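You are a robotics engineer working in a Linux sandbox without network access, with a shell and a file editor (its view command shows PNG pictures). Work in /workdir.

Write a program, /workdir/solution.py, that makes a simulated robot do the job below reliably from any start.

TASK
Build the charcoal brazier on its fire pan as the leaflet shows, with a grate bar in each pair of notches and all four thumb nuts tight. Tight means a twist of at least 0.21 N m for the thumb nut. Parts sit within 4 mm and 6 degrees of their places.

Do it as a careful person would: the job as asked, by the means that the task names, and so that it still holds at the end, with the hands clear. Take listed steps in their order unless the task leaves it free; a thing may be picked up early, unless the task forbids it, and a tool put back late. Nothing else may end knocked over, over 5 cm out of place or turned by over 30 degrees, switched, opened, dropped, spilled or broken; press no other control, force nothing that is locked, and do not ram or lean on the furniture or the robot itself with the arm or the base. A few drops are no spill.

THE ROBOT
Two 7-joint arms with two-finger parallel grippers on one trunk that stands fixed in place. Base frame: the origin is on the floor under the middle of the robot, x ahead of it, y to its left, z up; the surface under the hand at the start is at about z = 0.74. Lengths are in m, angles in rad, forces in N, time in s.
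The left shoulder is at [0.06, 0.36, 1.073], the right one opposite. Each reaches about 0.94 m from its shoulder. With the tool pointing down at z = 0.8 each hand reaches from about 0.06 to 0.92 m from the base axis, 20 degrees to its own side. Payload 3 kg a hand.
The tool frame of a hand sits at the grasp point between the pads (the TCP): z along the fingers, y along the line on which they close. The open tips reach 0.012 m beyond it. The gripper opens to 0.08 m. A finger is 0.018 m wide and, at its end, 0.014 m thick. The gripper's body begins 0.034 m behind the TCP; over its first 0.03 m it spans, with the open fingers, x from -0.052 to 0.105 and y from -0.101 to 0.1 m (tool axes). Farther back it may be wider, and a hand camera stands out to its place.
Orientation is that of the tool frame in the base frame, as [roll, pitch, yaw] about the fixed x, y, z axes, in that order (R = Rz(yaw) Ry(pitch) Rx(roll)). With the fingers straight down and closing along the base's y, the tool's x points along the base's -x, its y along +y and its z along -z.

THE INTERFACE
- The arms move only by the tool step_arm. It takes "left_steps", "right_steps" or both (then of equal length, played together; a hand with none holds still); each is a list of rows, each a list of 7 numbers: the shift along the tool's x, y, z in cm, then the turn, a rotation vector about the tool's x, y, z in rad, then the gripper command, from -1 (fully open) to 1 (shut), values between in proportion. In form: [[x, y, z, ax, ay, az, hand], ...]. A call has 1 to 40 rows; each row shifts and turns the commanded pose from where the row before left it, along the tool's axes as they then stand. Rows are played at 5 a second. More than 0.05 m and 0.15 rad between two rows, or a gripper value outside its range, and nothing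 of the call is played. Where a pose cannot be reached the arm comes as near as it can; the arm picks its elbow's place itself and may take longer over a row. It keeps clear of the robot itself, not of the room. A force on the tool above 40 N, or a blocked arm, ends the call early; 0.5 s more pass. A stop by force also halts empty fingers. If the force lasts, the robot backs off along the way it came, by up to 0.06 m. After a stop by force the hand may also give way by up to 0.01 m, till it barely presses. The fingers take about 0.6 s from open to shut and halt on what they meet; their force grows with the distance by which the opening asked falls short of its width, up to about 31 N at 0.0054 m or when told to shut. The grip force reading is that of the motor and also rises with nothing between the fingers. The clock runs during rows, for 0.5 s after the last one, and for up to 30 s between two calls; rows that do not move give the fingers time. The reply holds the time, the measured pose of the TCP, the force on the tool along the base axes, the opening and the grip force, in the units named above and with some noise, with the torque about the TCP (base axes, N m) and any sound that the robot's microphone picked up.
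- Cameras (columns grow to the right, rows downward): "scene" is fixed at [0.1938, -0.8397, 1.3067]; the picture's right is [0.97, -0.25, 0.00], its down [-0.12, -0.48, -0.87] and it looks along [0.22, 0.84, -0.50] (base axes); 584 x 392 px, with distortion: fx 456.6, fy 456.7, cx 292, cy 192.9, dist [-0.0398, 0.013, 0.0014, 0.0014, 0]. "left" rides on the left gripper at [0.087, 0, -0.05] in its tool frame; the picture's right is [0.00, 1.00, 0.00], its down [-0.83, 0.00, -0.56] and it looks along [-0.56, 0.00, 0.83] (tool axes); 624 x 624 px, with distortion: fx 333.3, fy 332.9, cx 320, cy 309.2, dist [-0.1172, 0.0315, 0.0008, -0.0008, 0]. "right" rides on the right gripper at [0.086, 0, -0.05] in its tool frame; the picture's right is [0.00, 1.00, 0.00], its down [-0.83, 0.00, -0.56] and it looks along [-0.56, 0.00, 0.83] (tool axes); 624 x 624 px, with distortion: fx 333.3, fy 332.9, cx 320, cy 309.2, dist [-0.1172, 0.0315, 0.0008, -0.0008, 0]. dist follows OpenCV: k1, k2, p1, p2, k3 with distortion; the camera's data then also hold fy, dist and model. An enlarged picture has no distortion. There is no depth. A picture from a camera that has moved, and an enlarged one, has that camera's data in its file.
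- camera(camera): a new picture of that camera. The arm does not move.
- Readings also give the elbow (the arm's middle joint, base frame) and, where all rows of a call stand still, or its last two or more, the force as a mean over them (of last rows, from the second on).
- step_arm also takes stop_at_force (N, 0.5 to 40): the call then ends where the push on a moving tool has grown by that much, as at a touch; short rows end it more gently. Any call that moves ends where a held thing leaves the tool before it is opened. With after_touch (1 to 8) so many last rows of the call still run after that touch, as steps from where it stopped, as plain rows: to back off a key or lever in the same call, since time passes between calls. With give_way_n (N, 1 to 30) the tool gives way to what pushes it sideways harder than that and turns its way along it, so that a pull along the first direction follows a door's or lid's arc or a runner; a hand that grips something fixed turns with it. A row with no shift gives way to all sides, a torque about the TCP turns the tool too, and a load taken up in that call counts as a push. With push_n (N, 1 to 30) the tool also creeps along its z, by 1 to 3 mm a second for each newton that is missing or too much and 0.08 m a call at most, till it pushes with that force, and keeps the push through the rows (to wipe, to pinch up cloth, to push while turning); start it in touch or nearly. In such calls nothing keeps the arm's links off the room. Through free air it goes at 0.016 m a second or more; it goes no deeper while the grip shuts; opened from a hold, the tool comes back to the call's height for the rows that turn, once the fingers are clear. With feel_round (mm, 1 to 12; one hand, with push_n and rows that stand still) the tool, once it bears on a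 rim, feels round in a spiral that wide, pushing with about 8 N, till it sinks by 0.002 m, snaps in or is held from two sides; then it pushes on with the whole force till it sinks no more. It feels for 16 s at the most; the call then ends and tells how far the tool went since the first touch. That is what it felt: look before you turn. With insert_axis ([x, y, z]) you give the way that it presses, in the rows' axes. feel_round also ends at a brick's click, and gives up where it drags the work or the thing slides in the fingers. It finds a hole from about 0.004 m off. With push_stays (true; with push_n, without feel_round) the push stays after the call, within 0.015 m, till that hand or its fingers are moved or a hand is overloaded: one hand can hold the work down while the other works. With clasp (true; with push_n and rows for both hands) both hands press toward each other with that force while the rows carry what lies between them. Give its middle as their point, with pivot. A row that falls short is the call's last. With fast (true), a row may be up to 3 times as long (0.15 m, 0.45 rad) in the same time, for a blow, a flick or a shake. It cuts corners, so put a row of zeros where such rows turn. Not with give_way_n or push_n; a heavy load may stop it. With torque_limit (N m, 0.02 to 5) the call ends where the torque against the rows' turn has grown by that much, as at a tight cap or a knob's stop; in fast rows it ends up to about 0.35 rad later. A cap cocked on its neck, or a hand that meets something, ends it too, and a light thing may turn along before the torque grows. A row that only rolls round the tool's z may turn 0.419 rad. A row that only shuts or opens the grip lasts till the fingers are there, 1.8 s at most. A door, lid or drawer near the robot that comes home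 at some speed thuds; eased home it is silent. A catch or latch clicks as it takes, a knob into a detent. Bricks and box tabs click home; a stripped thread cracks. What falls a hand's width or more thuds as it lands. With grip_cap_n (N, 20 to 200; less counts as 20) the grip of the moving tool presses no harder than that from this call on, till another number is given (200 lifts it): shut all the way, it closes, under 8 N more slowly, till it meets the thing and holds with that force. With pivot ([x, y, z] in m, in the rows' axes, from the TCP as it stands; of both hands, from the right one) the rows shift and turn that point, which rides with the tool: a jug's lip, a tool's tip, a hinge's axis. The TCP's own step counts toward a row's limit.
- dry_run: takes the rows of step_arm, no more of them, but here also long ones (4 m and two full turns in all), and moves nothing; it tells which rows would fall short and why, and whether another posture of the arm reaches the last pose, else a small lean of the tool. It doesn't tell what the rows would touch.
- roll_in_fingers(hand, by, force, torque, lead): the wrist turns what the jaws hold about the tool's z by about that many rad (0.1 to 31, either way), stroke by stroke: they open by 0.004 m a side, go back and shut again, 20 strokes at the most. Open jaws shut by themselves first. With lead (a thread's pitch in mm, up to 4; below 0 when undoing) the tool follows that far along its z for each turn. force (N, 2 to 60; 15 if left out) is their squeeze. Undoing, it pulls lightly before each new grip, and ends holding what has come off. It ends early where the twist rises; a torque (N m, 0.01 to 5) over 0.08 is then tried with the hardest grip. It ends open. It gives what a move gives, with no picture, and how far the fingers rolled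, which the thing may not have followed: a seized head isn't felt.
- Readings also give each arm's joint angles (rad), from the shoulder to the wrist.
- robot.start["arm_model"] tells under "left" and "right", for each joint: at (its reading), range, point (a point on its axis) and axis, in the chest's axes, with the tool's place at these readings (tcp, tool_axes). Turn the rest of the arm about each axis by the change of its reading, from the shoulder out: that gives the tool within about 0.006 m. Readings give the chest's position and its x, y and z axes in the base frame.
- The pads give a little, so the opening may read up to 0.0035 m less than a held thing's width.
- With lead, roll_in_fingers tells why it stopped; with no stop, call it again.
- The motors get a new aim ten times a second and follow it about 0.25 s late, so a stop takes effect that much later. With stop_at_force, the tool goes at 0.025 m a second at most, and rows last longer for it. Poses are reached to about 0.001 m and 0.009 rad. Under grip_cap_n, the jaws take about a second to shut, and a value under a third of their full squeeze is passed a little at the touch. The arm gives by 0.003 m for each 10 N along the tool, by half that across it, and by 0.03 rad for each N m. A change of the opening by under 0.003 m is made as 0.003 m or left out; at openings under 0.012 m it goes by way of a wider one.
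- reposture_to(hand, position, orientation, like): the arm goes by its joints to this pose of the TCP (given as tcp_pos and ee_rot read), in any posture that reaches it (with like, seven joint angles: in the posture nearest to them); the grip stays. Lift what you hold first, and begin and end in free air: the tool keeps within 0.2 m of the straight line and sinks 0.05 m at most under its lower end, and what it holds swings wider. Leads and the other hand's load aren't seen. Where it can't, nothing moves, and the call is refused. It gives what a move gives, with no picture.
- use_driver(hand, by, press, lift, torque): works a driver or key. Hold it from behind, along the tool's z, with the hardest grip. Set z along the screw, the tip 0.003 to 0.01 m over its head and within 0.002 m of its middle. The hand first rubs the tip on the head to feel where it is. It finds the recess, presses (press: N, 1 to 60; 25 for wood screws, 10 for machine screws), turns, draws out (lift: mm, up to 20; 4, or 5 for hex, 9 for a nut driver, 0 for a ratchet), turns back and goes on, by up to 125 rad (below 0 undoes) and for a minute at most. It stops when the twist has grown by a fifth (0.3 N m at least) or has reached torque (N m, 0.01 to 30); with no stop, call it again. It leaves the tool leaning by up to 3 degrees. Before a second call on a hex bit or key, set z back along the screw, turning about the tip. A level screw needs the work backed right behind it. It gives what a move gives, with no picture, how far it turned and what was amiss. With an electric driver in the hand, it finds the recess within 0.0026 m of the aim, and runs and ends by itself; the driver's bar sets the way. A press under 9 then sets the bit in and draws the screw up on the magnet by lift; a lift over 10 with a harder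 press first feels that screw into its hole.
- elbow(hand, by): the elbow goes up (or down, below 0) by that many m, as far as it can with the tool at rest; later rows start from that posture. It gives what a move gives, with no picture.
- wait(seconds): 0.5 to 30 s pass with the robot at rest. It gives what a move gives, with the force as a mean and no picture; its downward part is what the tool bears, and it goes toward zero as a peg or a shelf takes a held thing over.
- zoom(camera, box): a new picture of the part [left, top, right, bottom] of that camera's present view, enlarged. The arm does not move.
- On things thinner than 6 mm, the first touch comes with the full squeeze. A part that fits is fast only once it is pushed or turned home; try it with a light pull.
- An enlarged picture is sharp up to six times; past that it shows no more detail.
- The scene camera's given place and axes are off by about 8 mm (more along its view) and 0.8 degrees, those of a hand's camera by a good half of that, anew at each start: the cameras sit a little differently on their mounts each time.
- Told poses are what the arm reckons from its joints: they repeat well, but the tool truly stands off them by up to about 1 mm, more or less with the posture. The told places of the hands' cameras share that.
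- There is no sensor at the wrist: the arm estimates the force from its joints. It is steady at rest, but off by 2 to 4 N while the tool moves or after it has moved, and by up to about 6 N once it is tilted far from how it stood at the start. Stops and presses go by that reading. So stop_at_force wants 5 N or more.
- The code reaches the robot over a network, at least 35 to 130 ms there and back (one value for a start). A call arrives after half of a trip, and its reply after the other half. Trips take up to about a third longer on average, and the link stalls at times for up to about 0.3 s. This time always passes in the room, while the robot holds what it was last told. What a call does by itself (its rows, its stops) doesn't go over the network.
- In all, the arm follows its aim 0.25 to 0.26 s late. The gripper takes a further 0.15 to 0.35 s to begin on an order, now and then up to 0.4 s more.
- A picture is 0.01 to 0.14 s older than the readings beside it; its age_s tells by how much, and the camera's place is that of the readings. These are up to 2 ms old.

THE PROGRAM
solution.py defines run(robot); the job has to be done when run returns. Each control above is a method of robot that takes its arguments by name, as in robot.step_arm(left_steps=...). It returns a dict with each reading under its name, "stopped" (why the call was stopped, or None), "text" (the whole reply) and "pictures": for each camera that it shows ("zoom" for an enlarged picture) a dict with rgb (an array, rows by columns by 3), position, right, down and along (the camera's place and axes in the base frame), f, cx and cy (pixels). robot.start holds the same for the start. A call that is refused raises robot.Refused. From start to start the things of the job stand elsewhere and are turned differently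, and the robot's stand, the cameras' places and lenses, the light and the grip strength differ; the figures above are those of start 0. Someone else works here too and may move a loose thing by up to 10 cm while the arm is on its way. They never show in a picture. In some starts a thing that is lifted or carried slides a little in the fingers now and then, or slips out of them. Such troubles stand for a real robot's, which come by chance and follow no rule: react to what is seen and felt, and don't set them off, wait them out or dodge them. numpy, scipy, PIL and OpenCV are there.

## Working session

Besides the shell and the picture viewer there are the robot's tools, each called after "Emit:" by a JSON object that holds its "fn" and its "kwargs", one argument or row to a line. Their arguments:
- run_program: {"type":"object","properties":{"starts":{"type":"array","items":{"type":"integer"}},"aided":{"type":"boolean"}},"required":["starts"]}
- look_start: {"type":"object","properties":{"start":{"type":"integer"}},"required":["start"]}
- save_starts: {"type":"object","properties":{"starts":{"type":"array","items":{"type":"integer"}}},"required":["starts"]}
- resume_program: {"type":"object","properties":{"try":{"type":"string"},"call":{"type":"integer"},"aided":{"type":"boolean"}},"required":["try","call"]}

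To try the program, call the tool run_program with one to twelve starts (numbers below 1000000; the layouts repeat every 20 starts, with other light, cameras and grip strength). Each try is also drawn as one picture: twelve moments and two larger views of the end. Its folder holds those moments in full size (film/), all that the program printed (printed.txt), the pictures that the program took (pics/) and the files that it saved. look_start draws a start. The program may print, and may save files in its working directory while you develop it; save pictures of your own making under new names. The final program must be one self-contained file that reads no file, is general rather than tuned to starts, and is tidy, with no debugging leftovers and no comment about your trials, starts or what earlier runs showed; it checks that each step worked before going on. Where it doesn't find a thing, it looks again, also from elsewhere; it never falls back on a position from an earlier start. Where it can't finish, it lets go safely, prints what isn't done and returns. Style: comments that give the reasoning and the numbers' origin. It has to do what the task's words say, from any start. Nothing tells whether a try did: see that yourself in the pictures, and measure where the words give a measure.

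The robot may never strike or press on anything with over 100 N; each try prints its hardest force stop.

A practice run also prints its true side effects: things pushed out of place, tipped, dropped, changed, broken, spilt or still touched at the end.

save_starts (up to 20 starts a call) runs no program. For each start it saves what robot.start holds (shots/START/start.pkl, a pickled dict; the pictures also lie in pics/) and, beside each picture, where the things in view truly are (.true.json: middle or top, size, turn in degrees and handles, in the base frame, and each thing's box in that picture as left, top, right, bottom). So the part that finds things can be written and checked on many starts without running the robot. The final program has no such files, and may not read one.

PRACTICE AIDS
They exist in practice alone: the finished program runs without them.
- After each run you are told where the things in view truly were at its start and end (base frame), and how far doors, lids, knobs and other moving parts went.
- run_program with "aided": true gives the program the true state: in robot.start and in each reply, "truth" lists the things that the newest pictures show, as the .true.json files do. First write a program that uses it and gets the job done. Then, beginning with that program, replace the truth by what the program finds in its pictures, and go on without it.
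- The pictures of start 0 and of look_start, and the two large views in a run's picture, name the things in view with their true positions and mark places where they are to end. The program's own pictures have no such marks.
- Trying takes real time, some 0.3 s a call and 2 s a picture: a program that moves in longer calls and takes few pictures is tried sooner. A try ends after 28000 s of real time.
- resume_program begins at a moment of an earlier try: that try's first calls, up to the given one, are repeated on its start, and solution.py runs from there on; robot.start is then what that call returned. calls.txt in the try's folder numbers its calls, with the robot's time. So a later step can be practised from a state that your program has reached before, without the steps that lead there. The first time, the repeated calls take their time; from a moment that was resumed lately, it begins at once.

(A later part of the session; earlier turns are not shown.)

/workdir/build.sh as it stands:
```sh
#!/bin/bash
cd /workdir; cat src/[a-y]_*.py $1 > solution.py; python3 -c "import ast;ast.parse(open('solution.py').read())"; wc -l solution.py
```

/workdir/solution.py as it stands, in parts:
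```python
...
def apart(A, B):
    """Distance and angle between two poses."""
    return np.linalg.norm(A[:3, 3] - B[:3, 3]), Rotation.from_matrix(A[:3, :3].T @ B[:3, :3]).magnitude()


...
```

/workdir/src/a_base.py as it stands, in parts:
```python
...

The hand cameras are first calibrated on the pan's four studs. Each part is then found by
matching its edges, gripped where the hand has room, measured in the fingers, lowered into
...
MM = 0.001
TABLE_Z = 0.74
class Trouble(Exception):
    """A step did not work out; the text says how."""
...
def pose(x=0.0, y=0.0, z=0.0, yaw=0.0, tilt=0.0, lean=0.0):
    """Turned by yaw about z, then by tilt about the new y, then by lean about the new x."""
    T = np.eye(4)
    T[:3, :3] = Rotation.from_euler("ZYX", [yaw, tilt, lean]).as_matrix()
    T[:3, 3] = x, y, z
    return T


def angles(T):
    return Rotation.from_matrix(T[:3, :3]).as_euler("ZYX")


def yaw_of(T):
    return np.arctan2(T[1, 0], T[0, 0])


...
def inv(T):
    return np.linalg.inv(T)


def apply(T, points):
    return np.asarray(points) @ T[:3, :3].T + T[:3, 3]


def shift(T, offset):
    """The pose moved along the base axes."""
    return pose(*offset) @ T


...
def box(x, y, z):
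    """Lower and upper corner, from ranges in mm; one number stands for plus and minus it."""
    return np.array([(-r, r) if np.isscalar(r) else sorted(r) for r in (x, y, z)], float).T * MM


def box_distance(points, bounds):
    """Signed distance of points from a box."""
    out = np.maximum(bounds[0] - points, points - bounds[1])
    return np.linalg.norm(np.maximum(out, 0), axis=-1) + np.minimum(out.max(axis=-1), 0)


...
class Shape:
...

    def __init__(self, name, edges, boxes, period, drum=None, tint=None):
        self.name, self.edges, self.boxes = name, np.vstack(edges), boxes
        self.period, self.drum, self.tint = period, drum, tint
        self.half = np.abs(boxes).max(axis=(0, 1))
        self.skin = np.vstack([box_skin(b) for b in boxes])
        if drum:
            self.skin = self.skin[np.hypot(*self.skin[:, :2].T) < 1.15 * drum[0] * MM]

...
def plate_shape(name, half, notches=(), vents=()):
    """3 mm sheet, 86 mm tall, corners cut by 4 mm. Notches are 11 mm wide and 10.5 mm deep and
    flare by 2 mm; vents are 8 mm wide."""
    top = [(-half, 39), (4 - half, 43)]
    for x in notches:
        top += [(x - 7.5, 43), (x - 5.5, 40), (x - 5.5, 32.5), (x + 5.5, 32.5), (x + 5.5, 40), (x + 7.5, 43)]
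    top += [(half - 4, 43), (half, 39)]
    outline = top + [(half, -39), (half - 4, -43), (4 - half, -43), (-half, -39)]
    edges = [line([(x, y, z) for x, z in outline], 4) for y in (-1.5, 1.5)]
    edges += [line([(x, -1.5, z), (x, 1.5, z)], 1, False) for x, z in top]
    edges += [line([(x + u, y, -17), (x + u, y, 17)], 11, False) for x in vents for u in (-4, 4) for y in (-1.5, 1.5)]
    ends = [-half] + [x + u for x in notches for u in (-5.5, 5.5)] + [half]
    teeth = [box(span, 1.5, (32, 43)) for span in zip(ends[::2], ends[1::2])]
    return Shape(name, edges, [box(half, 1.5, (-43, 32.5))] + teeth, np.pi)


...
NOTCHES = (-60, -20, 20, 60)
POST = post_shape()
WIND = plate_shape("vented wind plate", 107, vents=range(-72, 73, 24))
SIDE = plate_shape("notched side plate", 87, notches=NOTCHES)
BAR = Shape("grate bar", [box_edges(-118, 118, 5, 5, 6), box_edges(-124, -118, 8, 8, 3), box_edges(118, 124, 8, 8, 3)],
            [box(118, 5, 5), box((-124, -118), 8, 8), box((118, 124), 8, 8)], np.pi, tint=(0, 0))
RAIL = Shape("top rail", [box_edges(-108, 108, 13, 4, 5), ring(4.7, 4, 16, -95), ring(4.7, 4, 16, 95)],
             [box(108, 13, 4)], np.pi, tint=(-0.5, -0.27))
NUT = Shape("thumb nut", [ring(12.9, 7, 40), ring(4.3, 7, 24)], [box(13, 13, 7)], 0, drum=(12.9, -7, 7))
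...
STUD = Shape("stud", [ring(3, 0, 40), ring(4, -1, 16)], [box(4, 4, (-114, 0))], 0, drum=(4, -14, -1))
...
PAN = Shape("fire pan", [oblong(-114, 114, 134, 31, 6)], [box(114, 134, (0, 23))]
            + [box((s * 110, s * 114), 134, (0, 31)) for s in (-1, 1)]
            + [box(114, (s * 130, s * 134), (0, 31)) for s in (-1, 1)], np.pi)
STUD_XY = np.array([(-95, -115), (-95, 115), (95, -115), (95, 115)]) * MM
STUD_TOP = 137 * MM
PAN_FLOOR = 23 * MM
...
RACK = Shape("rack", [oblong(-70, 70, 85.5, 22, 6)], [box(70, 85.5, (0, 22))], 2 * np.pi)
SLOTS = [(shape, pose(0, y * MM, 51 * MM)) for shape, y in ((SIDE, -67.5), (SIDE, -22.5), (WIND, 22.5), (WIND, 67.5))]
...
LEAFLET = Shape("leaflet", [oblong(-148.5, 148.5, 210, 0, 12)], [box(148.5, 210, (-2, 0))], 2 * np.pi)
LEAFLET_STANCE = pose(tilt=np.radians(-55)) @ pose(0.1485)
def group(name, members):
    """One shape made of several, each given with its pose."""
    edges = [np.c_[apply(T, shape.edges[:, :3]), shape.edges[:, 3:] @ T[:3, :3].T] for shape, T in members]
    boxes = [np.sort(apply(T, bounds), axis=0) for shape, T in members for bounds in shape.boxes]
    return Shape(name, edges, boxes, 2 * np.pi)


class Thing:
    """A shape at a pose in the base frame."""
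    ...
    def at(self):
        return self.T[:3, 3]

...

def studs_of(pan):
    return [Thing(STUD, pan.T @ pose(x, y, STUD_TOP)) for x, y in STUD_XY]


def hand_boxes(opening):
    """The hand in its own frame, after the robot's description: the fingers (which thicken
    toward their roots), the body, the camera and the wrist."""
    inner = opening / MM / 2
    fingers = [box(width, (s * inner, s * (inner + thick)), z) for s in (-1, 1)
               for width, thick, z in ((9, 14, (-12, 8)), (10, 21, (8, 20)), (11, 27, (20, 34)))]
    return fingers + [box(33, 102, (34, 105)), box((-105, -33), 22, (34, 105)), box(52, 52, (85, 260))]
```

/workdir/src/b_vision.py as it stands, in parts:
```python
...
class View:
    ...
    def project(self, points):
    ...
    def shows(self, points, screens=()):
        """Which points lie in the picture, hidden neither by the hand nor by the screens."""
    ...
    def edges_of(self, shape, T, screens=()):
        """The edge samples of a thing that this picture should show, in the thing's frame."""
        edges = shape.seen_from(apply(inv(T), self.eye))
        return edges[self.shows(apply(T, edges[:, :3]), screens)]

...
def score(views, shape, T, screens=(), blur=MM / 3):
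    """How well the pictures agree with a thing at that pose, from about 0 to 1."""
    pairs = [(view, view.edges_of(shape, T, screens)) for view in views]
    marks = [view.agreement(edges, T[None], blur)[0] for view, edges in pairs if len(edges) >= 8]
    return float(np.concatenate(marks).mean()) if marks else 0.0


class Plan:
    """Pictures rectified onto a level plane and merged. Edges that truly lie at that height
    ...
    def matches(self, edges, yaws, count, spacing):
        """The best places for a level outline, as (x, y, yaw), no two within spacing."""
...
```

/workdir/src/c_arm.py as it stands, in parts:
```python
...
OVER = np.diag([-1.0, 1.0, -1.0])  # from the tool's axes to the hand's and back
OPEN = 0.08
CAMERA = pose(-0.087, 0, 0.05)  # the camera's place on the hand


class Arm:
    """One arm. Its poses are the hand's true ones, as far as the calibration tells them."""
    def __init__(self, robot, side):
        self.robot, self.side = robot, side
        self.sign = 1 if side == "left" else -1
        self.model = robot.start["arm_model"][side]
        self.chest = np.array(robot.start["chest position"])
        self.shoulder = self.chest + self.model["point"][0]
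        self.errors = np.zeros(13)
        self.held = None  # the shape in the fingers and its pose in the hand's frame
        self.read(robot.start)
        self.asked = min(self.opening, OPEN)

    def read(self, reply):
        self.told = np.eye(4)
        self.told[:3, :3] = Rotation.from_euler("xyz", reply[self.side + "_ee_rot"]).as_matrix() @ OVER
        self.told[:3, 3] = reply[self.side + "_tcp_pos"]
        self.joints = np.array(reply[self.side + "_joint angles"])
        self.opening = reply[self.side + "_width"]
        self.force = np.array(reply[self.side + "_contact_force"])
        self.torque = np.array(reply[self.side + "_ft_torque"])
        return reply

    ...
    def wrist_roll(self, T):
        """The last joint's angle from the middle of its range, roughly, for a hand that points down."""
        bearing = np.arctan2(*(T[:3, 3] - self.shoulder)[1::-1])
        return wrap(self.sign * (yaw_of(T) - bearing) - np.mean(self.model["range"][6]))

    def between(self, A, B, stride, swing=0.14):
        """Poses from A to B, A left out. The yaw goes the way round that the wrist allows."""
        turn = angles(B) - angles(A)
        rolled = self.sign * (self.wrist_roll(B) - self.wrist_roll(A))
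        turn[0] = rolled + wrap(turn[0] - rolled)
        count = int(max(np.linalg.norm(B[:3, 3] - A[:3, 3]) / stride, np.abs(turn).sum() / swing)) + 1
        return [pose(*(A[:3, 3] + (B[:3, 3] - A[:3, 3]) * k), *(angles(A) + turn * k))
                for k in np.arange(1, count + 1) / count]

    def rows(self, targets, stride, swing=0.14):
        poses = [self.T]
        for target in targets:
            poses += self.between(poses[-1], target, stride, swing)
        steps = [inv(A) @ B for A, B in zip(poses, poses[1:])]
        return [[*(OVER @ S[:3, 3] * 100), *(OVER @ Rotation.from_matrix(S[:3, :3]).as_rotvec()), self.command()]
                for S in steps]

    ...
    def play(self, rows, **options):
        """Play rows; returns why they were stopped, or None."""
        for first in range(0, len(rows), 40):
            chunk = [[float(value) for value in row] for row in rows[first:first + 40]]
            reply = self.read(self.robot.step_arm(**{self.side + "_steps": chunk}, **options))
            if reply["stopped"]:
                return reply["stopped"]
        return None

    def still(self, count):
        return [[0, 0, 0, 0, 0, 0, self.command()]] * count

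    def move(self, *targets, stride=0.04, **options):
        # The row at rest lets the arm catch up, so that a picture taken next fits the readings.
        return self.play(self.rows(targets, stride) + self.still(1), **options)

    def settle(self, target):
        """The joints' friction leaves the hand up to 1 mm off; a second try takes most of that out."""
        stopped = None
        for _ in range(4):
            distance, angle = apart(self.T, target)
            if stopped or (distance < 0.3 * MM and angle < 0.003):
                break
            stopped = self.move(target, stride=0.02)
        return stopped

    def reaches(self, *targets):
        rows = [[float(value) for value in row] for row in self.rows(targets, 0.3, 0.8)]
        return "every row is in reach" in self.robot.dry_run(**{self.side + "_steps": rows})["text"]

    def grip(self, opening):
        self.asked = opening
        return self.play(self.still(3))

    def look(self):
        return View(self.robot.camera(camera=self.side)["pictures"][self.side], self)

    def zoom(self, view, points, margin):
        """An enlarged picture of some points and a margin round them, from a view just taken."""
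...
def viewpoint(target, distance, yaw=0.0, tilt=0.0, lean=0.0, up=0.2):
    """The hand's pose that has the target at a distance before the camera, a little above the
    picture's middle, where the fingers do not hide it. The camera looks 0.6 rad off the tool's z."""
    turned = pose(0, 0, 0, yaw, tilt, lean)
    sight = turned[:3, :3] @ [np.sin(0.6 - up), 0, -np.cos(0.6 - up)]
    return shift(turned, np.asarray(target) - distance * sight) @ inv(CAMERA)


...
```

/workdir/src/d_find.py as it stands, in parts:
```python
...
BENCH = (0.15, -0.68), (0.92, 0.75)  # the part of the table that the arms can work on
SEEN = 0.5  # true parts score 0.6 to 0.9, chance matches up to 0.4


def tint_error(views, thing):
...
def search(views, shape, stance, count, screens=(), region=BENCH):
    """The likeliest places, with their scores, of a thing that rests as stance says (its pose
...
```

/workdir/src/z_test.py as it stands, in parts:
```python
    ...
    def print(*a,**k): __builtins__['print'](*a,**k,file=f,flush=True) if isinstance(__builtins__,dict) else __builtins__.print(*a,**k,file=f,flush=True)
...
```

View /workdir/tmp/hand.png

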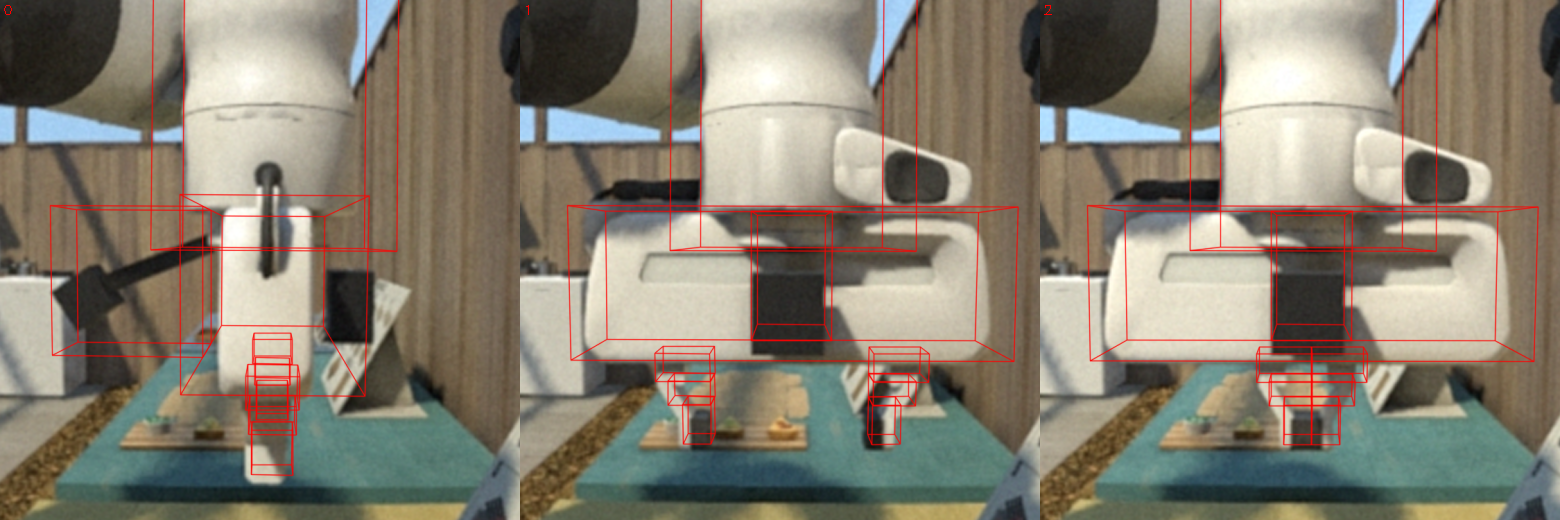

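```bash
cd /workdir && python3 - <<'E'
s=open('src/a_base.py').read()
s=s.replace('''toward their roots), the body, the camera and the wrist."""''','''toward their roots), the body, a box on its back, the camera and the wrist."""''')
s=s.replace("return fingers + [box(33, 102, (34, 105)), box((-105, -33), 22, (34, 105)), box(52, 52, (85, 260))]",
"return fingers + [box(31, 102, (34, 135)), box((31, 52), 20, (34, 75)), box((-106, -31), 16, (39, 105)),\n                      box(52, 52, (85, 260))]")
open('src/a_base.py','w').write(s)
s=open('src/c_arm.py').read()
s=s.replace("self.held = None  # the shape in the fingers and its pose in the hand's frame","self.held = None  # the thing in the fingers, with its pose in the hand's frame")
open('src/c_arm.py','w').write(s)
E
cat > src/e_bench.py <<'E'


class Bench:
    """What is known to stand where."""

    def __init__(self):
        self.pan = self.leaflet = self.rack = None
        self.loose = []
        self.built = []  # with their poses in the pan's frame
        self.slots = list(SLOTS)  # those whose plate is not built in yet

    def brazier(self):
        return [self.pan] + studs_of(self.pan) + [Thing(part.shape, self.pan.T @ part.T) for part in self.built]

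    def things(self, but=None):
        others = [self.leaflet, self.rack] + self.loose
        return self.brazier() + [thing for thing in others if thing not in (None, but)]

    def missing(self, shape):
        return sum(place.shape is shape for place in PLACES) - sum(part.shape is shape for part in self.built)

    def update(self, views):
        """Find everything but the pan in pictures of the whole table."""
        screens = self.brazier()
        # The leaflet is read from the robot's side, so it stands somewhere behind the pan.
        foot = pose(self.pan.at[0] + 0.25, self.pan.at[1], TABLE_Z)
        T, mark = fit(views, LEAFLET, foot @ LEAFLET_STANCE, [0.12, 0.22, 0, 0, 0, 0.4], about=foot, step=3 * MM)
        if mark > FAINT:
            self.leaflet = Thing(LEAFLET, T)
        self.loose = []
        if self.slots:
            mark, rack = search(views, group("rack", [(RACK, np.eye(4))] + self.slots), pose(z=TABLE_Z), 1, screens)[0]
            if mark > FAINT:
                self.rack = Thing(RACK, rack.T)
                plates = [Thing(shape, rack.T @ T) for shape, T in self.slots]
                self.loose = [plate for plate in plates if
                              score(views, plate.shape, plate.T, screens + [self.rack] + plates, MM / 2) > 0.25]
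        for shape in (POST, RAIL, BAR, NUT):
            if self.missing(shape):
                found = search(views, shape, pose(z=TABLE_Z + shape.half[2]), self.missing(shape), self.things())
                self.loose += [thing for mark, thing in found if mark > SEEN]


def room(boxes, T, things):
    """The least distance between boxes at a pose and some things."""
    points = apply(inv(T), np.vstack([apply(thing.T, thing.shape.skin) for thing in things]))
    near = points[box_distance(points, np.array([np.min(boxes, axis=(0, 1)), np.max(boxes, axis=(0, 1))])) < 0.04]
    return min(box_distance(near, bounds).min(initial=0.04) for bounds in boxes)
E
cat > src/f_build.py <<'E'


# ---------------------------------------------------------------- building

class Handling:
    """How a kind of part is taken: its width between the fingers, the grasp point's place along
    and above its middle, and how far it travels from the first touch to its seat (all in mm)."""

    def __init__(self, width, along, above, entry):
        self.width, self.along, self.above, self.entry = np.array([width, along, above, entry]) * MM
        self.opening = self.width + 16 * MM


# Posts and plates are taken 5 mm under their tops, so that the hand stays above the stud tips;
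# flat parts with the fingertips 2 mm above the table. Long parts are taken so far off their
# middle that one end lies under the camera, which can then tell where they sit in the fingers.
HANDLING = {POST: Handling(26, 0, 40, 114), WIND: Handling(3, -16, 38, 90), SIDE: Handling(3, 0, 38, 90),
            BAR: Handling(10, -35, 6, 14), RAIL: Handling(26, -14, 10, 24), NUT: Handling(26, 0, 7, 16)}


def turns(shape):
    """The turns about z after which a part looks the same; for a round one, a choice of them."""
    return [pose(yaw=yaw) for yaw in np.arange(0, 2 * np.pi - 1e-6, shape.period or np.pi / 8)]


def grasps(shape):
    """The hand's poses, in the part's frame, from which a part can be built in."""
    how = HANDLING[shape]
    return [turn @ pose(how.along, 0, how.above) for turn in turns(shape)]


class Builder:
    def __init__(self, robot):
        self.robot = robot
        self.arms = [Arm(robot, "left"), Arm(robot, "right")]
        self.bench = Bench()
        self.pan_for = {}  # each arm has its own idea of the pan's place, up to 1 mm from the other's
        self.arm = None

    # ------------------------------------------------------------ getting about

    def use(self, arm):
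        """Only one arm is over the table at a time; the other waits high up at its side."""
        if self.arm not in (None, arm):
            self.park(self.arm)
        self.arm = arm
        if arm in self.pan_for:
            self.bench.pan.T = self.pan_for[arm]

    def park(self, arm):
        high = max(arm.T[2, 3], CRUISE)
        arm.move(shift(arm.T, [0, 0, high - arm.T[2, 3]]), pose(0.38, arm.sign * 0.58, CRUISE))

    def travel(self, target, but=None):
        """Up, across and down, no higher than is needed to pass everything by 20 mm."""
        arm, things = self.arm, self.bench.things(but)
        boxes = hand_boxes(arm.opening)
        if arm.held:
            skin = apply(arm.held.T, arm.held.shape.skin)
            boxes.append(np.array([skin.min(axis=0), skin.max(axis=0)]))
        for height in np.r_[np.arange(max(arm.T[2, 3], target[2, 3]), CRUISE, 0.02), CRUISE]:
            ends = [shift(T, [0, 0, max(0, height - T[2, 3])]) for T in (arm.T, target)]
            if all(room(boxes, T, things) > 0.02 for T in arm.between(*ends, 0.03)):
                break
        self.check(arm.move(*ends, target))

    def check(self, stopped):
        if stopped:
            raise Trouble(f"the {self.arm.side} arm was stopped: {stopped}")
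        if self.arm.held and self.arm.opening < HANDLING[self.arm.held.shape].width / 3 - MM / 2:
            raise Trouble(f"the {self.arm.held.shape.name} slipped out of the fingers")

    # ------------------------------------------------------------ looking round

    def find_pan(self):
        arm = self.arm
        for x, y in ((0.45, 0.08), (0.5, -0.05), (0.5, 0.2)):
            arm.move(viewpoint((x, y, TABLE_Z), 0.48, tilt=0.2))
            views = [arm.look()]
            plan = Plan(views, TABLE_Z + 31 * MM, (0.15, -0.3), (0.8, 0.5), 3 * MM)
            x, y, yaw = plan.matches(PAN.edges, np.radians(np.arange(-90, 90, 2)), 1, (0.05, 0.05))[0]
            T, mark = fit(views, PAN, pose(x, y, TABLE_Z, yaw), [6 * MM, 6 * MM, 15 * MM, 0, 0, 0.03], step=2 * MM)
            if mark > SEEN:
                return Thing(PAN, pose(T[0, 3], T[1, 3], TABLE_Z, yaw_of(T)))
        raise Trouble("the fire pan was not found")

    def sight_stud(self, view, index, reach):
        """An enlarged picture of a stud's tip and the tip's pixel in it, or None."""
        stud = studs_of(self.bench.pan)[index]
        if not view.shows(stud.at):
            return None
        close = self.arm.zoom(view, stud.at, 0.02)
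        T, mark = fit([close], STUD, stud.T, [reach, reach, 0, 0, 0, 0], self.bench.brazier()[5:], step=0.4 * MM)
        return (close, index, close.project(T[:3, 3])) if mark > 0.4 else None

    def calibrate(self):
        """Look at the stud tips from far and near and with the hand turned all ways."""
        arm, pan, sightings = self.arm, self.bench.pan, []
        quarter = -arm.sign * np.pi / 2
        stations = [(None, yaw * quarter, tilt) for yaw, tilt in ((0, 0.35), (1, 0.35), (2, 0.35), (1, -0.1), (0, -0.1))]
        stations += [(index, yaw * quarter, 0) for index, yaw in ((0, 0), (1, 1), (3, 2), (2, 1))]
        for index, yaw, tilt in stations:
            if index is None:
                station = viewpoint(pan.at + [0, 0, STUD_TOP], 0.27, yaw, tilt)
            else:
                station = viewpoint(studs_of(pan)[index].at, 0.14, yaw, tilt, up=0.05)
            if arm.radius(station) < 0.32 or not arm.reaches(station):
                continue
            self.check(arm.move(station))
            view = arm.look()
            # The camera's given place may be 16 mm off at this range until two stations have corrected it.
            seen = [self.sight_stud(view, i, 16 * MM if len(sightings) < 8 else 8 * MM)
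                    for i in (range(4) if index is None else [index])]
            sightings += filter(None, seen)
            if sightings:
                misfit = calibrate(arm, pan, sightings)
        if len(sightings) < 12 or np.median(misfit) > 0.6 * MM:
            raise Trouble(f"the {arm.side} camera could not be calibrated")
        pan.T = self.pan_for[arm] = pose(*pan.at[:2], TABLE_Z, yaw_of(pan.T))

    def overview(self):
        """Four steep pictures that cover the arm's half of the table."""
        arm, views = self.arm, []
        self.check(arm.move(shift(arm.T, [0, 0, max(0, CRUISE - arm.T[2, 3])])))
        for x, y in ((0.66, 0.15), (0.43, 0.15), (0.43, 0.45), (0.66, 0.45)):
            self.check(arm.move(pose(x, 0.06 + arm.sign * y, CRUISE, 0, 0.33)))
            views.append(arm.look())
        return views

    def prepare(self):
        for arm in self.arms[::-1]:
            self.check(arm.move(pose(*arm.T[:2, 3], CRUISE)))
            self.use(arm)
        self.bench.pan = self.find_pan()
        views = []
        for arm in self.arms:
            self.use(arm)
            self.calibrate()
            views += self.overview()
        self.bench.update(views)

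    def survey(self):
        views = []
        for arm in sorted(self.arms, key=lambda arm: arm is not self.arm):
            self.use(arm)
            views += self.overview()
        self.bench.update(views)

    # ------------------------------------------------------------ choosing

    def options(self, part, goal):
        """The ways to take a part and set it at a goal with room for the hand, the easiest first:
        (cost, arm, part, grasp, the goal turned as suits the wrist)."""
        boxes, things = hand_boxes(HANDLING[part.shape].opening), self.bench.things(but=part)
        found = []
        for grasp in grasps(part.shape):
            pick = part.T @ grasp
            gap = room(boxes, pick, things)
            for arm in self.arms:
                if gap < 3 * MM or arm.strain(pick) > 1:
                    continue
                turned = min((goal @ turn for turn in turns(part.shape)), key=lambda T: arm.strain(T @ grasp))
                strain = max(arm.strain(pick), arm.strain(turned @ grasp))
                if strain < 1:
                    found.append((strain + 3 * MM / gap + 0.15 * (arm is not self.arm), arm, part, grasp, turned))
        return sorted(found, key=lambda option: option[0])

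    def choose(self, shape, goal):
        parts = [part for part in self.bench.loose if part.shape is shape]
        options = sorted((option for part in parts for option in self.options(part, goal)), key=lambda option: option[0])
        for _, arm, part, grasp, turned in options[:12]:
            self.use(arm)
            pick, place = part.T @ grasp, turned @ grasp
            above = [shift(T, [0, 0, 0.15]) for T in (pick, place)]
            if arm.reaches(above[0], pick, *above, place):
                return part, grasp, turned
        raise Trouble(f"no {shape.name} can be taken")

    # ------------------------------------------------------------ taking and setting

    def relocate(self, part, reach):
        """Measure a resting part again from where the hand stands."""
        view = self.arm.look()
        views = [self.arm.zoom(view, apply(part.T, part.shape.edges[:, :3]), reach)] if part.shape.half[0] < 0.05 else [view]
        place = pose(*part.at, yaw_of(part.T))
        turn = min(0.15, reach / part.shape.half[0]) if part.shape.period else 0
        T, mark = fit(views, part.shape, part.T, [reach, reach, 0, 0, 0, turn], self.bench.things(but=part), about=place)
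        if mark < part.shape.seen:
            raise Trouble(f"the {part.shape.name} is no longer where it was")
        part.T = T

    def take(self, part, grasp):
        arm, how = self.arm, HANDLING[part.shape]
        arm.asked = how.opening
        self.travel(shift(part.T @ grasp, [0, 0, 0.13]))
        self.relocate(part, 8 * MM)
        self.check(arm.move(shift(part.T @ grasp, [0, 0, 0.035])))
        self.relocate(part, 3 * MM)
        self.check(arm.settle(shift(part.T @ grasp, [0, 0, 0.025])))
        self.check(arm.move(part.T @ grasp, stride=4 * MM, stop_at_force=8))
        arm.grip(0)
        # The pads give, so the opening reads up to 3.5 mm less than the width.
        if not max(how.width - 4 * MM, MM / 2) < arm.opening < how.width + 2 * MM:
            raise Trouble(f"the {part.shape.name} did not come between the fingers")
        arm.held = Thing(part.shape, inv(arm.T) @ part.T)
        self.bench.loose.remove(part)
        self.check(arm.move(shift(arm.T, [0, 0, 0.025]), stride=0.01))

    def measure_held(self):
        """Where the part sits in the fingers. They centre it across; it may slide along them or pivot."""
        arm, held = self.arm, self.arm.held
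        view = arm.look()
        x, _, z = held.at
        held.T = pose(x, 0, z, round(yaw_of(held.T) / (np.pi / 2)) * np.pi / 2) if held.shape.period else pose(x, 0, z)
        points = apply(view.hand @ held.T, held.shape.edges[:, :3])
        if held.shape.half[0] > 0.05:
            along = apply(inv(view.hand), points)[:, 0]
            points = points[along < along.min() + 0.03]
        views = [view, arm.zoom(view, points[view.shows(points)], 8 * MM)]
        T, mark = fit(views, held.shape, view.hand @ held.T, [5 * MM, 0, 6 * MM, 0, 0.08, 0], about=view.hand, step=0.6 * MM)
        T, mark = fit(views, held.shape, T, [MM / 4, MM / 4, MM / 4, 0.005, 0.005, 0.005], about=view.hand, step=0.5 * MM)
        if mark < 0.3:
            raise Trouble(f"the {held.shape.name} sits askew in the fingers")
        held.T = inv(view.hand) @ T

    def lower(self, seat, entry):
        """Lower the hand to a seat, slowly where the part enters and where it lands. Returns how
        far above the seat it came to rest."""
        arm, rows, last = self.arm, [], self.arm.T
        heights = [(entry - 6 * MM, 2 * MM), (5 * MM, 5 * MM), (-3 * MM, 1.5 * MM)]
        for height, stride in heights:
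            target = shift(seat, [0, 0, height])
            if target[2, 3] < last[2, 3]:
                rows += arm.rows([target], stride, start=last)
                last = target
        stopped = arm.play(rows, stop_at_force=7)
        return arm.T[2, 3] - seat[2, 3]

    def set_in(self, goal):
        arm = self.arm
        how = HANDLING[arm.held.shape]
        self.travel(shift(goal @ inv(arm.held.T), [0, 0, how.entry + 0.035]))
        self.measure_held()
        seat = goal @ inv(arm.held.T)
        self.check(arm.settle(shift(seat, [0, 0, how.entry + 6 * MM])))
        short = self.lower(seat, how.entry)
        if arm.held.shape is NUT:
            return
        if short > 2 * MM:
            raise Trouble(f"the {arm.held.shape.name} stopped {short / MM:.1f} mm above its seat")
        arm.grip(how.width + 10 * MM)
        arm.held = None
        self.check(arm.move(shift(arm.T, [0, 0, 0.04]), stride=0.02))

    def inspect(self, shape, goal):
        """Where a part that was just set truly sits, in the pan's frame."""
        arm = self.arm
        arm.asked = OPEN
        self.check(arm.move(shift(arm.T, [0, 0, 0.08])))
        view = arm.look()
        views = [arm.zoom(view, apply(goal, shape.edges[:, :3]), 0.01)] if shape.half[0] < 0.05 else [view]
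        turn = min(0.2, 3 * MM / shape.half[0]) if shape.period else 0
        T, mark = fit(views, shape, goal, [3 * MM, 3 * MM, 4 * MM, 0, 0, turn], self.bench.brazier(), step=0.7 * MM)
        return inv(self.bench.pan.T) @ T

    def add(self, place):
        part, grasp, turned = self.choose(place.shape, self.bench.pan.T @ place.T)
        turn = pose(yaw=yaw_of(inv(self.bench.pan.T @ place.T) @ turned))
        self.take(part, grasp)
        goal = self.bench.pan.T @ place.T @ turn
        self.set_in(goal)
        if place.shape is NUT:
            return
        self.bench.built.append(Thing(place.shape, self.inspect(place.shape, goal)))
E
python3 - <<'E'
s=open('/workdir/src/a_base.py').read()
s=s.replace('''def studs_of(pan):''','''# The places of the parts in the pan's frame, in the leaflet's order. A bar lies 10.5 mm deep in its
# notches, a rail on the 90 mm posts, a nut on the 8 mm rail.
PLACES = [Thing(shape, pose(x, y, PAN_FLOOR + z * MM, yaw)) for shape, spots, z, yaw in (
    (POST, STUD_XY[[3, 1, 2, 0]], 45, 0),
    (WIND, [(95 * MM, 0), (-95 * MM, 0)], 43, np.pi / 2),
    (SIDE, [(0, 115 * MM), (0, -115 * MM)], 43, 0),
    (BAR, [(x * MM, 0) for x in NOTCHES[::-1]], 80.5, np.pi / 2),
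    (RAIL, [(0, -115 * MM), (0, 115 * MM)], 94, 0),
    (NUT, STUD_XY[[1, 3, 2, 0]], 105, 0)) for x, y in spots]


def studs_of(pan):''')
s=s.replace("def __init__(self, name, edges, boxes, period, drum=None, tint=None):","def __init__(self, name, edges, boxes, period, drum=None, tint=None, seen=0.45):")
s=s.replace("self.period, self.drum, self.tint = period, drum, tint","self.period, self.drum, self.tint, self.seen = period, drum, tint, seen")
s=s.replace("+ teeth, np.pi)","+ teeth, np.pi, seen=0.27)")
open('/workdir/src/a_base.py','w').write(s)
s=open('/workdir/src/d_find.py').read()
s=s.replace("chance matches up to 0.4\n","chance matches up to 0.4\nFAINT = 0.35  # the same limit for large outlines, which chance matches far worse\n")
open('/workdir/src/d_find.py','w').write(s)
s=open('/workdir/src/c_arm.py').read()
s=s.replace("OPEN = 0.08\n","OPEN = 0.08\nCRUISE = 1.1  # at this height the hand and what it holds pass over everything, the leaflet included\n")
s=s.replace('''    def rows(self, targets, stride, swing=0.14):
        poses = [self.T]''','''    def rows(self, targets, stride, swing=0.14, start=None):
        poses = [self.T if start is None else start]''')
s=s.replace('''    def between(self''','''    def radius(self, T):
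        """How far out from the shoulder the wrist stands, which is 0.21 m behind the grasp point."""
        return np.linalg.norm((apply(T, [0, 0, 0.21]) - self.shoulder)[:2])

    def strain(self, T):
        """0 for the most comfortable pose, 1 at the ends of the wrist's roll and of the arm's reach."""
        return np.linalg.norm([self.wrist_roll(T) / 2.7, (self.radius(T) - 0.535) / 0.28], 4)

    def between(self''')
open('/workdir/src/c_arm.py','w').write(s)
E
cat > src/z_dev.py <<'E'

# ---- development hooks
import pickle, time, os, sys, traceback
np.set_printoptions(precision=4, suppress=True, linewidth=200)
_log=open('dbg.txt','w'); _n=[0]; _B=[None]; _calls=[0]
def dbg(*a): print(f'[{_calls[0]}]',*a,file=_log,flush=True)
def p6(T): return np.r_[T[:3,3]*1000,np.degrees(angles(T))].round(1)
def dump(view): return dict(view.__dict__, arm=view.arm.side, fields={})
_fit=fit
def fit(views,shape,T,freedom,screens=(),about=None,step=MM):
    R,m=_fit(views,shape,T,freedom,screens,about,step)
    who=sys._getframe(1).f_code.co_name
    if who not in ('search','update') and not (who=='sight_stud' and sys._getframe(3).f_code.co_name=='calibrate'):
        _n[0]+=1; A=T if about is None else about
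        dbg(f'  fit#{_n[0]}',who,shape.name,f'{m:.2f}',p6(inv(A)@R@inv(T)@A))
        ims=[]
        for v in views[:3]:
            im=((v.rgb/255.)**0.75*255).astype(np.uint8); e=v.edges_of(shape,R,screens)
            for u,w in v.project(apply(R,e[:,:3])): cv2.circle(im,(int(u*16),int(w*16)),16,(0,255,255),-1,cv2.LINE_AA,4)
            ims.append(im)
        cv2.imwrite(f'fit{_n[0]:03d}.jpg',np.hstack(ims)[:,:,::-1])
        pickle.dump(([dump(v) for v in views],shape.name,T,freedom,[(s.shape.name,s.T) for s in screens],about,step,R,m),open(f'fit{_n[0]:03d}.pkl','wb'))
    return R,m
class Spy:
    def __init__(s,r): s.r=r; s.start=r.start; s.Refused=r.Refused
    def __getattr__(s,k):
        f=getattr(s.r,k)
        def g(**kw):
            r=f(**kw); _calls[0]+=1
            if k=='dry_run':
                if 'every row' not in r['text']: dbg('  dry',r['text'][:200])
            elif k not in ('camera','zoom'):
                a=_B[0].arm.side if _B[0] and _B[0].arm else 'left'
                if r['stopped'] or k!='step_arm' or 'stop_at_force' in kw or 'push_n' in kw or 'sound' in r['text'] or 'short' in r['text']:
                    t=' '.join(l for l in r['text'].split('\n') if not l.startswith(('left_','right_','chest','time_s')))
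                    dbg('  ',k,a,'p',np.array(r[a+'_tcp_pos']),'F',r[a+'_contact_force'],'w',r[a+'_width'],'|',t[:330])
            if r.get('truth'): _B[0].truth=r['truth']
            return r
        return g
def traced(cls,name,after=None):
    f=getattr(cls,name)
    def g(s,*a,**k):
        t0=time.process_time()
        try: r=f(s,*a,**k)
        except Trouble as e: dbg(name,'TROUBLE',e); raise
        dbg(name,*(after(s,r,*a) if after else ()),f'{time.process_time()-t0:.0f}s')
        return r
    setattr(cls,name,g)
traced(Builder,'calibrate',lambda s,r:(s.arm.side,p6(s.bench.pan.T)))
traced(Bench,'update',lambda s,r,v:([(t.shape.name[:7],*(t.at[:2]*1000).round().astype(int).tolist()) for t in s.loose],))
traced(Builder,'take',lambda s,r,p,g:(s.arm.side,p.shape.name,p6(p.T),'w',s.arm.opening,'F',s.arm.force,'q',s.arm.joints.round(1)))
traced(Builder,'measure_held',lambda s,r:(p6(s.arm.held.T),'F',s.arm.force))
traced(Builder,'lower',lambda s,r,*a:(round(r*1000,1),))
traced(Builder,'inspect',lambda s,r,*a:(p6(r),))
E
cat > src/z_run1.py <<'E'
def run(robot):
    b=Builder(Spy(robot)); _B[0]=b
    try:
        b.prepare()
        for place in PLACES[:15]: b.add(place)
    except Trouble as e: print('TROUBLE',e)
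E
./build.sh "src/z_dev.py src/z_run1.py"
```

```text
1069 solution.py
```

Emit:
{"fn": "run_program", "kwargs": {
  "starts": [2,8],
  "aided": true
}}

```text
start 2: the program crashed; ended at 1 s after 1 calls; force stops 0; side effects: none; picture: runs/010_start2/film.png
truly, at the start (base frame, m): grooved post middle [0.337, -0.088, 0.785], turned -106.0 degrees; grate bar middle [0.35, 0.335, 0.748], turned -92.0 degrees; grooved post middle [0.413, -0.272, 0.785], turned 150.0 degrees; grate bar middle [0.388, 0.31, 0.748], turned -90.0 degrees; grooved post middle [0.41, -0.398, 0.785], turned -93.0 degrees; grate bar middle [0.435, 0.292, 0.748], turned -95.0 degrees; grooved post middle [0.412, -0.331, 0.785], turned -23.0 degrees; grate bar middle [0.497, 0.341, 0.748], turned -93.0 degrees; vented wind plate middle [0.587, -0.276, 0.791], turned -80.0 degrees; notched side plate middle [0.499, -0.292, 0.791], turned -80.0 degrees; top rail middle [0.547, 0.311, 0.744], turned -91.0 degrees; vented wind plate middle [0.632, -0.268, 0.791], turned -80.0 degrees; notched side plate middle [0.543, -0.284, 0.791], turned -80.0 degrees; top rail middle [0.617, 0.414, 0.744], turned -86.0 degrees; thumb nut middle [0.787, 0.329, 0.747], turned -12.0 degrees; thumb nut middle [0.531, -0.16, 0.747], turned 148.0 degrees
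truly, at the end (base frame, m): grooved post middle [0.337, -0.088, 0.785], turned -106.0 degrees; grate bar middle [0.35, 0.335, 0.748], turned -92.0 degrees; grooved post middle [0.413, -0.272, 0.785], turned 150.0 degrees; grate bar middle [0.388, 0.31, 0.748], turned -90.0 degrees; grooved post middle [0.41, -0.398, 0.785], turned -93.0 degrees; grate bar middle [0.435, 0.292, 0.748], turned -95.0 degrees; grooved post middle [0.412, -0.331, 0.785], turned -23.0 degrees; grate bar middle [0.497, 0.341, 0.748], turned -93.0 degrees; vented wind plate middle [0.587, -0.276, 0.791], turned -80.0 degrees; notched side plate middle [0.499, -0.292, 0.791], turned -80.0 degrees; top rail middle [0.547, 0.311, 0.744], turned -91.0 degrees; vented wind plate middle [0.632, -0.268, 0.791], turned -80.0 degrees; notched side plate middle [0.543, -0.284, 0.791], turned -80.0 degrees; top rail middle [0.617, 0.414, 0.744], turned -86.0 degrees; thumb nut middle [0.787, 0.329, 0.747], turned -12.0 degrees; thumb nut middle [0.531, -0.16, 0.747], turned 148.0 degrees
Traceback (most recent call last):
  File "solution.py", line 1067, in run
    b.prepare()
    ~~~~~~~~~^^
  File "solution.py", line 867, in prepare
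    self.check(arm.move(pose(*arm.T[:2, 3], CRUISE)))
    ~~~~~~~~~~^^^^^^^^^^^^^^^^^^^^^^^^^^^^^^^^^^^^^^^
  File "solution.py", line 805, in check
    if self.arm.held and self.arm.opening < HANDLING[self.arm.held.shape].width / 3 - MM / 2:
       ^^^^^^^^^^^^^
AttributeError: 'NoneType' object has no attribute 'held'

start 8: the program crashed; ended at 1 s after 1 calls; force stops 0; side effects: none; picture: runs/010_start8/film.png
truly, at the start (base frame, m): grooved post middle [0.415, -0.207, 0.785], turned 125.0 degrees; grate bar middle [0.339, 0.314, 0.748], turned -89.0 degrees; grooved post middle [0.434, -0.459, 0.785], turned 117.0 degrees; grate bar middle [0.381, 0.329, 0.748], turned -90.0 degrees; grooved post middle [0.461, -0.377, 0.785], turned 169.0 degrees; grate bar middle [0.42, 0.348, 0.748], turned -90.0 degrees; grooved post middle [0.327, -0.305, 0.785], turned 152.0 degrees; grate bar middle [0.476, 0.295, 0.748], turned -93.0 degrees; vented wind plate middle [0.6, -0.297, 0.791], turned -89.0 degrees; notched side plate middle [0.51, -0.298, 0.791], turned -89.0 degrees; top rail middle [0.555, 0.346, 0.744], turned -77.0 degrees; vented wind plate middle [0.645, -0.296, 0.791], turned -89.0 degrees; notched side plate middle [0.555, -0.297, 0.791], turned -89.0 degrees; top rail middle [0.801, 0.316, 0.744], turned -166.0 degrees; thumb nut middle [0.672, 0.18, 0.747], turned 148.0 degrees; thumb nut middle [0.358, -0.17, 0.747], turned -39.0 degrees
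truly, at the end (base frame, m): grooved post middle [0.415, -0.207, 0.785], turned 125.0 degrees; grate bar middle [0.339, 0.314, 0.748], turned -89.0 degrees; grooved post middle [0.434, -0.459, 0.785], turned 117.0 degrees; grate bar middle [0.381, 0.329, 0.748], turned -90.0 degrees; grooved post middle [0.461, -0.377, 0.785], turned 169.0 degrees; grate bar middle [0.42, 0.348, 0.748], turned -90.0 degrees; grooved post middle [0.327, -0.305, 0.785], turned 152.0 degrees; grate bar middle [0.476, 0.295, 0.748], turned -93.0 degrees; vented wind plate middle [0.6, -0.297, 0.791], turned -89.0 degrees; notched side plate middle [0.51, -0.298, 0.791], turned -89.0 degrees; top rail middle [0.555, 0.346, 0.744], turned -77.0 degrees; vented wind plate middle [0.645, -0.296, 0.791], turned -89.0 degrees; notched side plate middle [0.555, -0.297, 0.791], turned -89.0 degrees; top rail middle [0.801, 0.316, 0.744], turned -166.0 degrees; thumb nut middle [0.672, 0.18, 0.747], turned 148.0 degrees; thumb nut middle [0.358, -0.17, 0.747], turned -39.0 degrees
Traceback (most recent call last):
  File "solution.py", line 1067, in run
    b.prepare()
    ~~~~~~~~~^^
  File "solution.py", line 867, in prepare
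    self.check(arm.move(pose(*arm.T[:2, 3], CRUISE)))
    ~~~~~~~~~~^^^^^^^^^^^^^^^^^^^^^^^^^^^^^^^^^^^^^^^
  File "solution.py", line 805, in check
    if self.arm.held and self.arm.opening < HANDLING[self.arm.held.shape].width / 3 - MM / 2:
       ^^^^^^^^^^^^^
AttributeError: 'NoneType' object has no attribute 'held'
```

```bash
cd /workdir && python3 - <<'E'
import re
s=open('src/c_arm.py').read()
old=s[s.index("    def move(self"):s.index("    def reaches(self")]
new='''    def move(self, *targets, stride=0.04, **options):
        # The row at rest lets the arm catch up, so that a picture taken next fits the readings.
        stopped = self.play(self.rows(targets, stride) + self.still(1), **options)
        if stopped:
            raise Trouble(f"the {self.side} arm was stopped: {stopped}")

    def rise(self, by, stride=0.04):
        self.move(shift(self.T, [0, 0, max(by, 0)]), stride=stride)

    def settle(self, target):
        """The joints' friction leaves the hand up to 1 mm off; a second try takes most of that out."""
        for _ in range(4):
            distance, angle = apart(self.T, target)
            if distance < 0.3 * MM and angle < 0.003:
                break
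            self.move(target, stride=0.02)

'''
s=s.replace(old,new)
s=s.replace('''            if reply["stopped"]:
''','''            if self.held and self.opening < self.gripped / 2:
                name, self.held = self.held.shape.name, None
                raise Trouble(f"the {name} slipped out of the fingers")
            if reply["stopped"]:
''')
s=s.replace("        self.read(robot.start)\n","        self.gripped = 0.0  # the opening when it was taken\n        self.read(robot.start)\n")
open('src/c_arm.py','w').write(s)
s=open('src/f_build.py').read()
s=s[:s.index("    def check(self")]+s[s.index("    # ------------------------------------------------------------ looking round"):]
s=re.sub(r"self\.check\((.*)\)\n",r"\1\n",s)
s=s.replace("arm.move(shift(arm.T, [0, 0, max(0, CRUISE - arm.T[2, 3])]))","arm.rise(CRUISE - arm.T[2, 3])")
s=s.replace('''        high = max(arm.T[2, 3], CRUISE)
        arm.move(shift(arm.T, [0, 0, high - arm.T[2, 3]]), pose''','''        arm.rise(CRUISE - arm.T[2, 3])
        arm.move(pose''')
s=s.replace("arm.move(shift(arm.T, [0, 0, 0.025]), stride=0.01)","arm.rise(0.025, stride=0.01)").replace("arm.move(shift(arm.T, [0, 0, 0.04]), stride=0.02)","arm.rise(0.04, stride=0.02)").replace("arm.move(shift(arm.T, [0, 0, 0.08]))","arm.rise(0.08)")
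s=s.replace("arm.held = Thing(part.shape, inv(arm.T) @ part.T)","arm.held, arm.gripped = Thing(part.shape, inv(arm.T) @ part.T), arm.opening")
s=s.replace("        arm.grip(how.width + 10 * MM)\n        arm.held = None\n","        arm.held = None\n        arm.grip(how.width + 10 * MM)\n")
open('src/f_build.py','w').write(s)
E
./build.sh "src/z_dev.py src/z_run1.py"; python3 -m pyflakes solution.py 2>&1 | head
```

```text
1070 solution.py
python3.13: No module named pyflakes
```

Emit:
{"fn": "run_program", "kwargs": {
  "starts": [2],
  "aided": true
}}

```text
start 2: the program ran to its end; ended at 158 s after 150 calls; force stops 0; side effects: brazier post is still touched; picture: runs/011_start2/film.png
truly, at the start (base frame, m): grooved post middle [0.337, -0.088, 0.785], turned -106.0 degrees; grate bar middle [0.35, 0.335, 0.748], turned -92.0 degrees; grooved post middle [0.413, -0.272, 0.785], turned 150.0 degrees; grate bar middle [0.388, 0.31, 0.748], turned -90.0 degrees; grooved post middle [0.41, -0.398, 0.785], turned -93.0 degrees; grate bar middle [0.435, 0.292, 0.748], turned -95.0 degrees; grooved post middle [0.412, -0.331, 0.785], turned -23.0 degrees; grate bar middle [0.497, 0.341, 0.748], turned -93.0 degrees; vented wind plate middle [0.587, -0.276, 0.791], turned -80.0 degrees; notched side plate middle [0.499, -0.292, 0.791], turned -80.0 degrees; top rail middle [0.547, 0.311, 0.744], turned -91.0 degrees; vented wind plate middle [0.632, -0.268, 0.791], turned -80.0 degrees; notched side plate middle [0.543, -0.284, 0.791], turned -80.0 degrees; top rail middle [0.617, 0.414, 0.744], turned -86.0 degrees; thumb nut middle [0.787, 0.329, 0.747], turned -12.0 degrees; thumb nut middle [0.531, -0.16, 0.747], turned 148.0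 degrees
truly, at the end (base frame, m): grooved post middle [0.337, -0.088, 0.785], turned -106.0 degrees; grate bar middle [0.35, 0.335, 0.748], turned -92.0 degrees; grooved post middle [0.596, 0.125, 0.907], turned -180.0 degrees; grate bar middle [0.388, 0.31, 0.748], turned -90.0 degrees; grooved post middle [0.41, -0.398, 0.785], turned -93.0 degrees; grate bar middle [0.435, 0.292, 0.748], turned -95.0 degrees; grooved post middle [0.412, -0.331, 0.785], turned -23.0 degrees; grate bar middle [0.497, 0.341, 0.748], turned -93.0 degrees; vented wind plate middle [0.587, -0.276, 0.791], turned -80.0 degrees; notched side plate middle [0.499, -0.292, 0.791], turned -80.0 degrees; top rail middle [0.547, 0.311, 0.744], turned -91.0 degrees; vented wind plate middle [0.632, -0.268, 0.791], turned -80.0 degrees; notched side plate middle [0.543, -0.284, 0.791], turned -80.0 degrees; top rail middle [0.617, 0.414, 0.744], turned -86.0 degrees; thumb nut middle [0.787, 0.329, 0.747], turned -12.0 degrees; thumb nut middle [0.531, -0.16, 0.747], turned 148.0 degrees
TROUBLE the post stopped 97.6 mm above its seat
```

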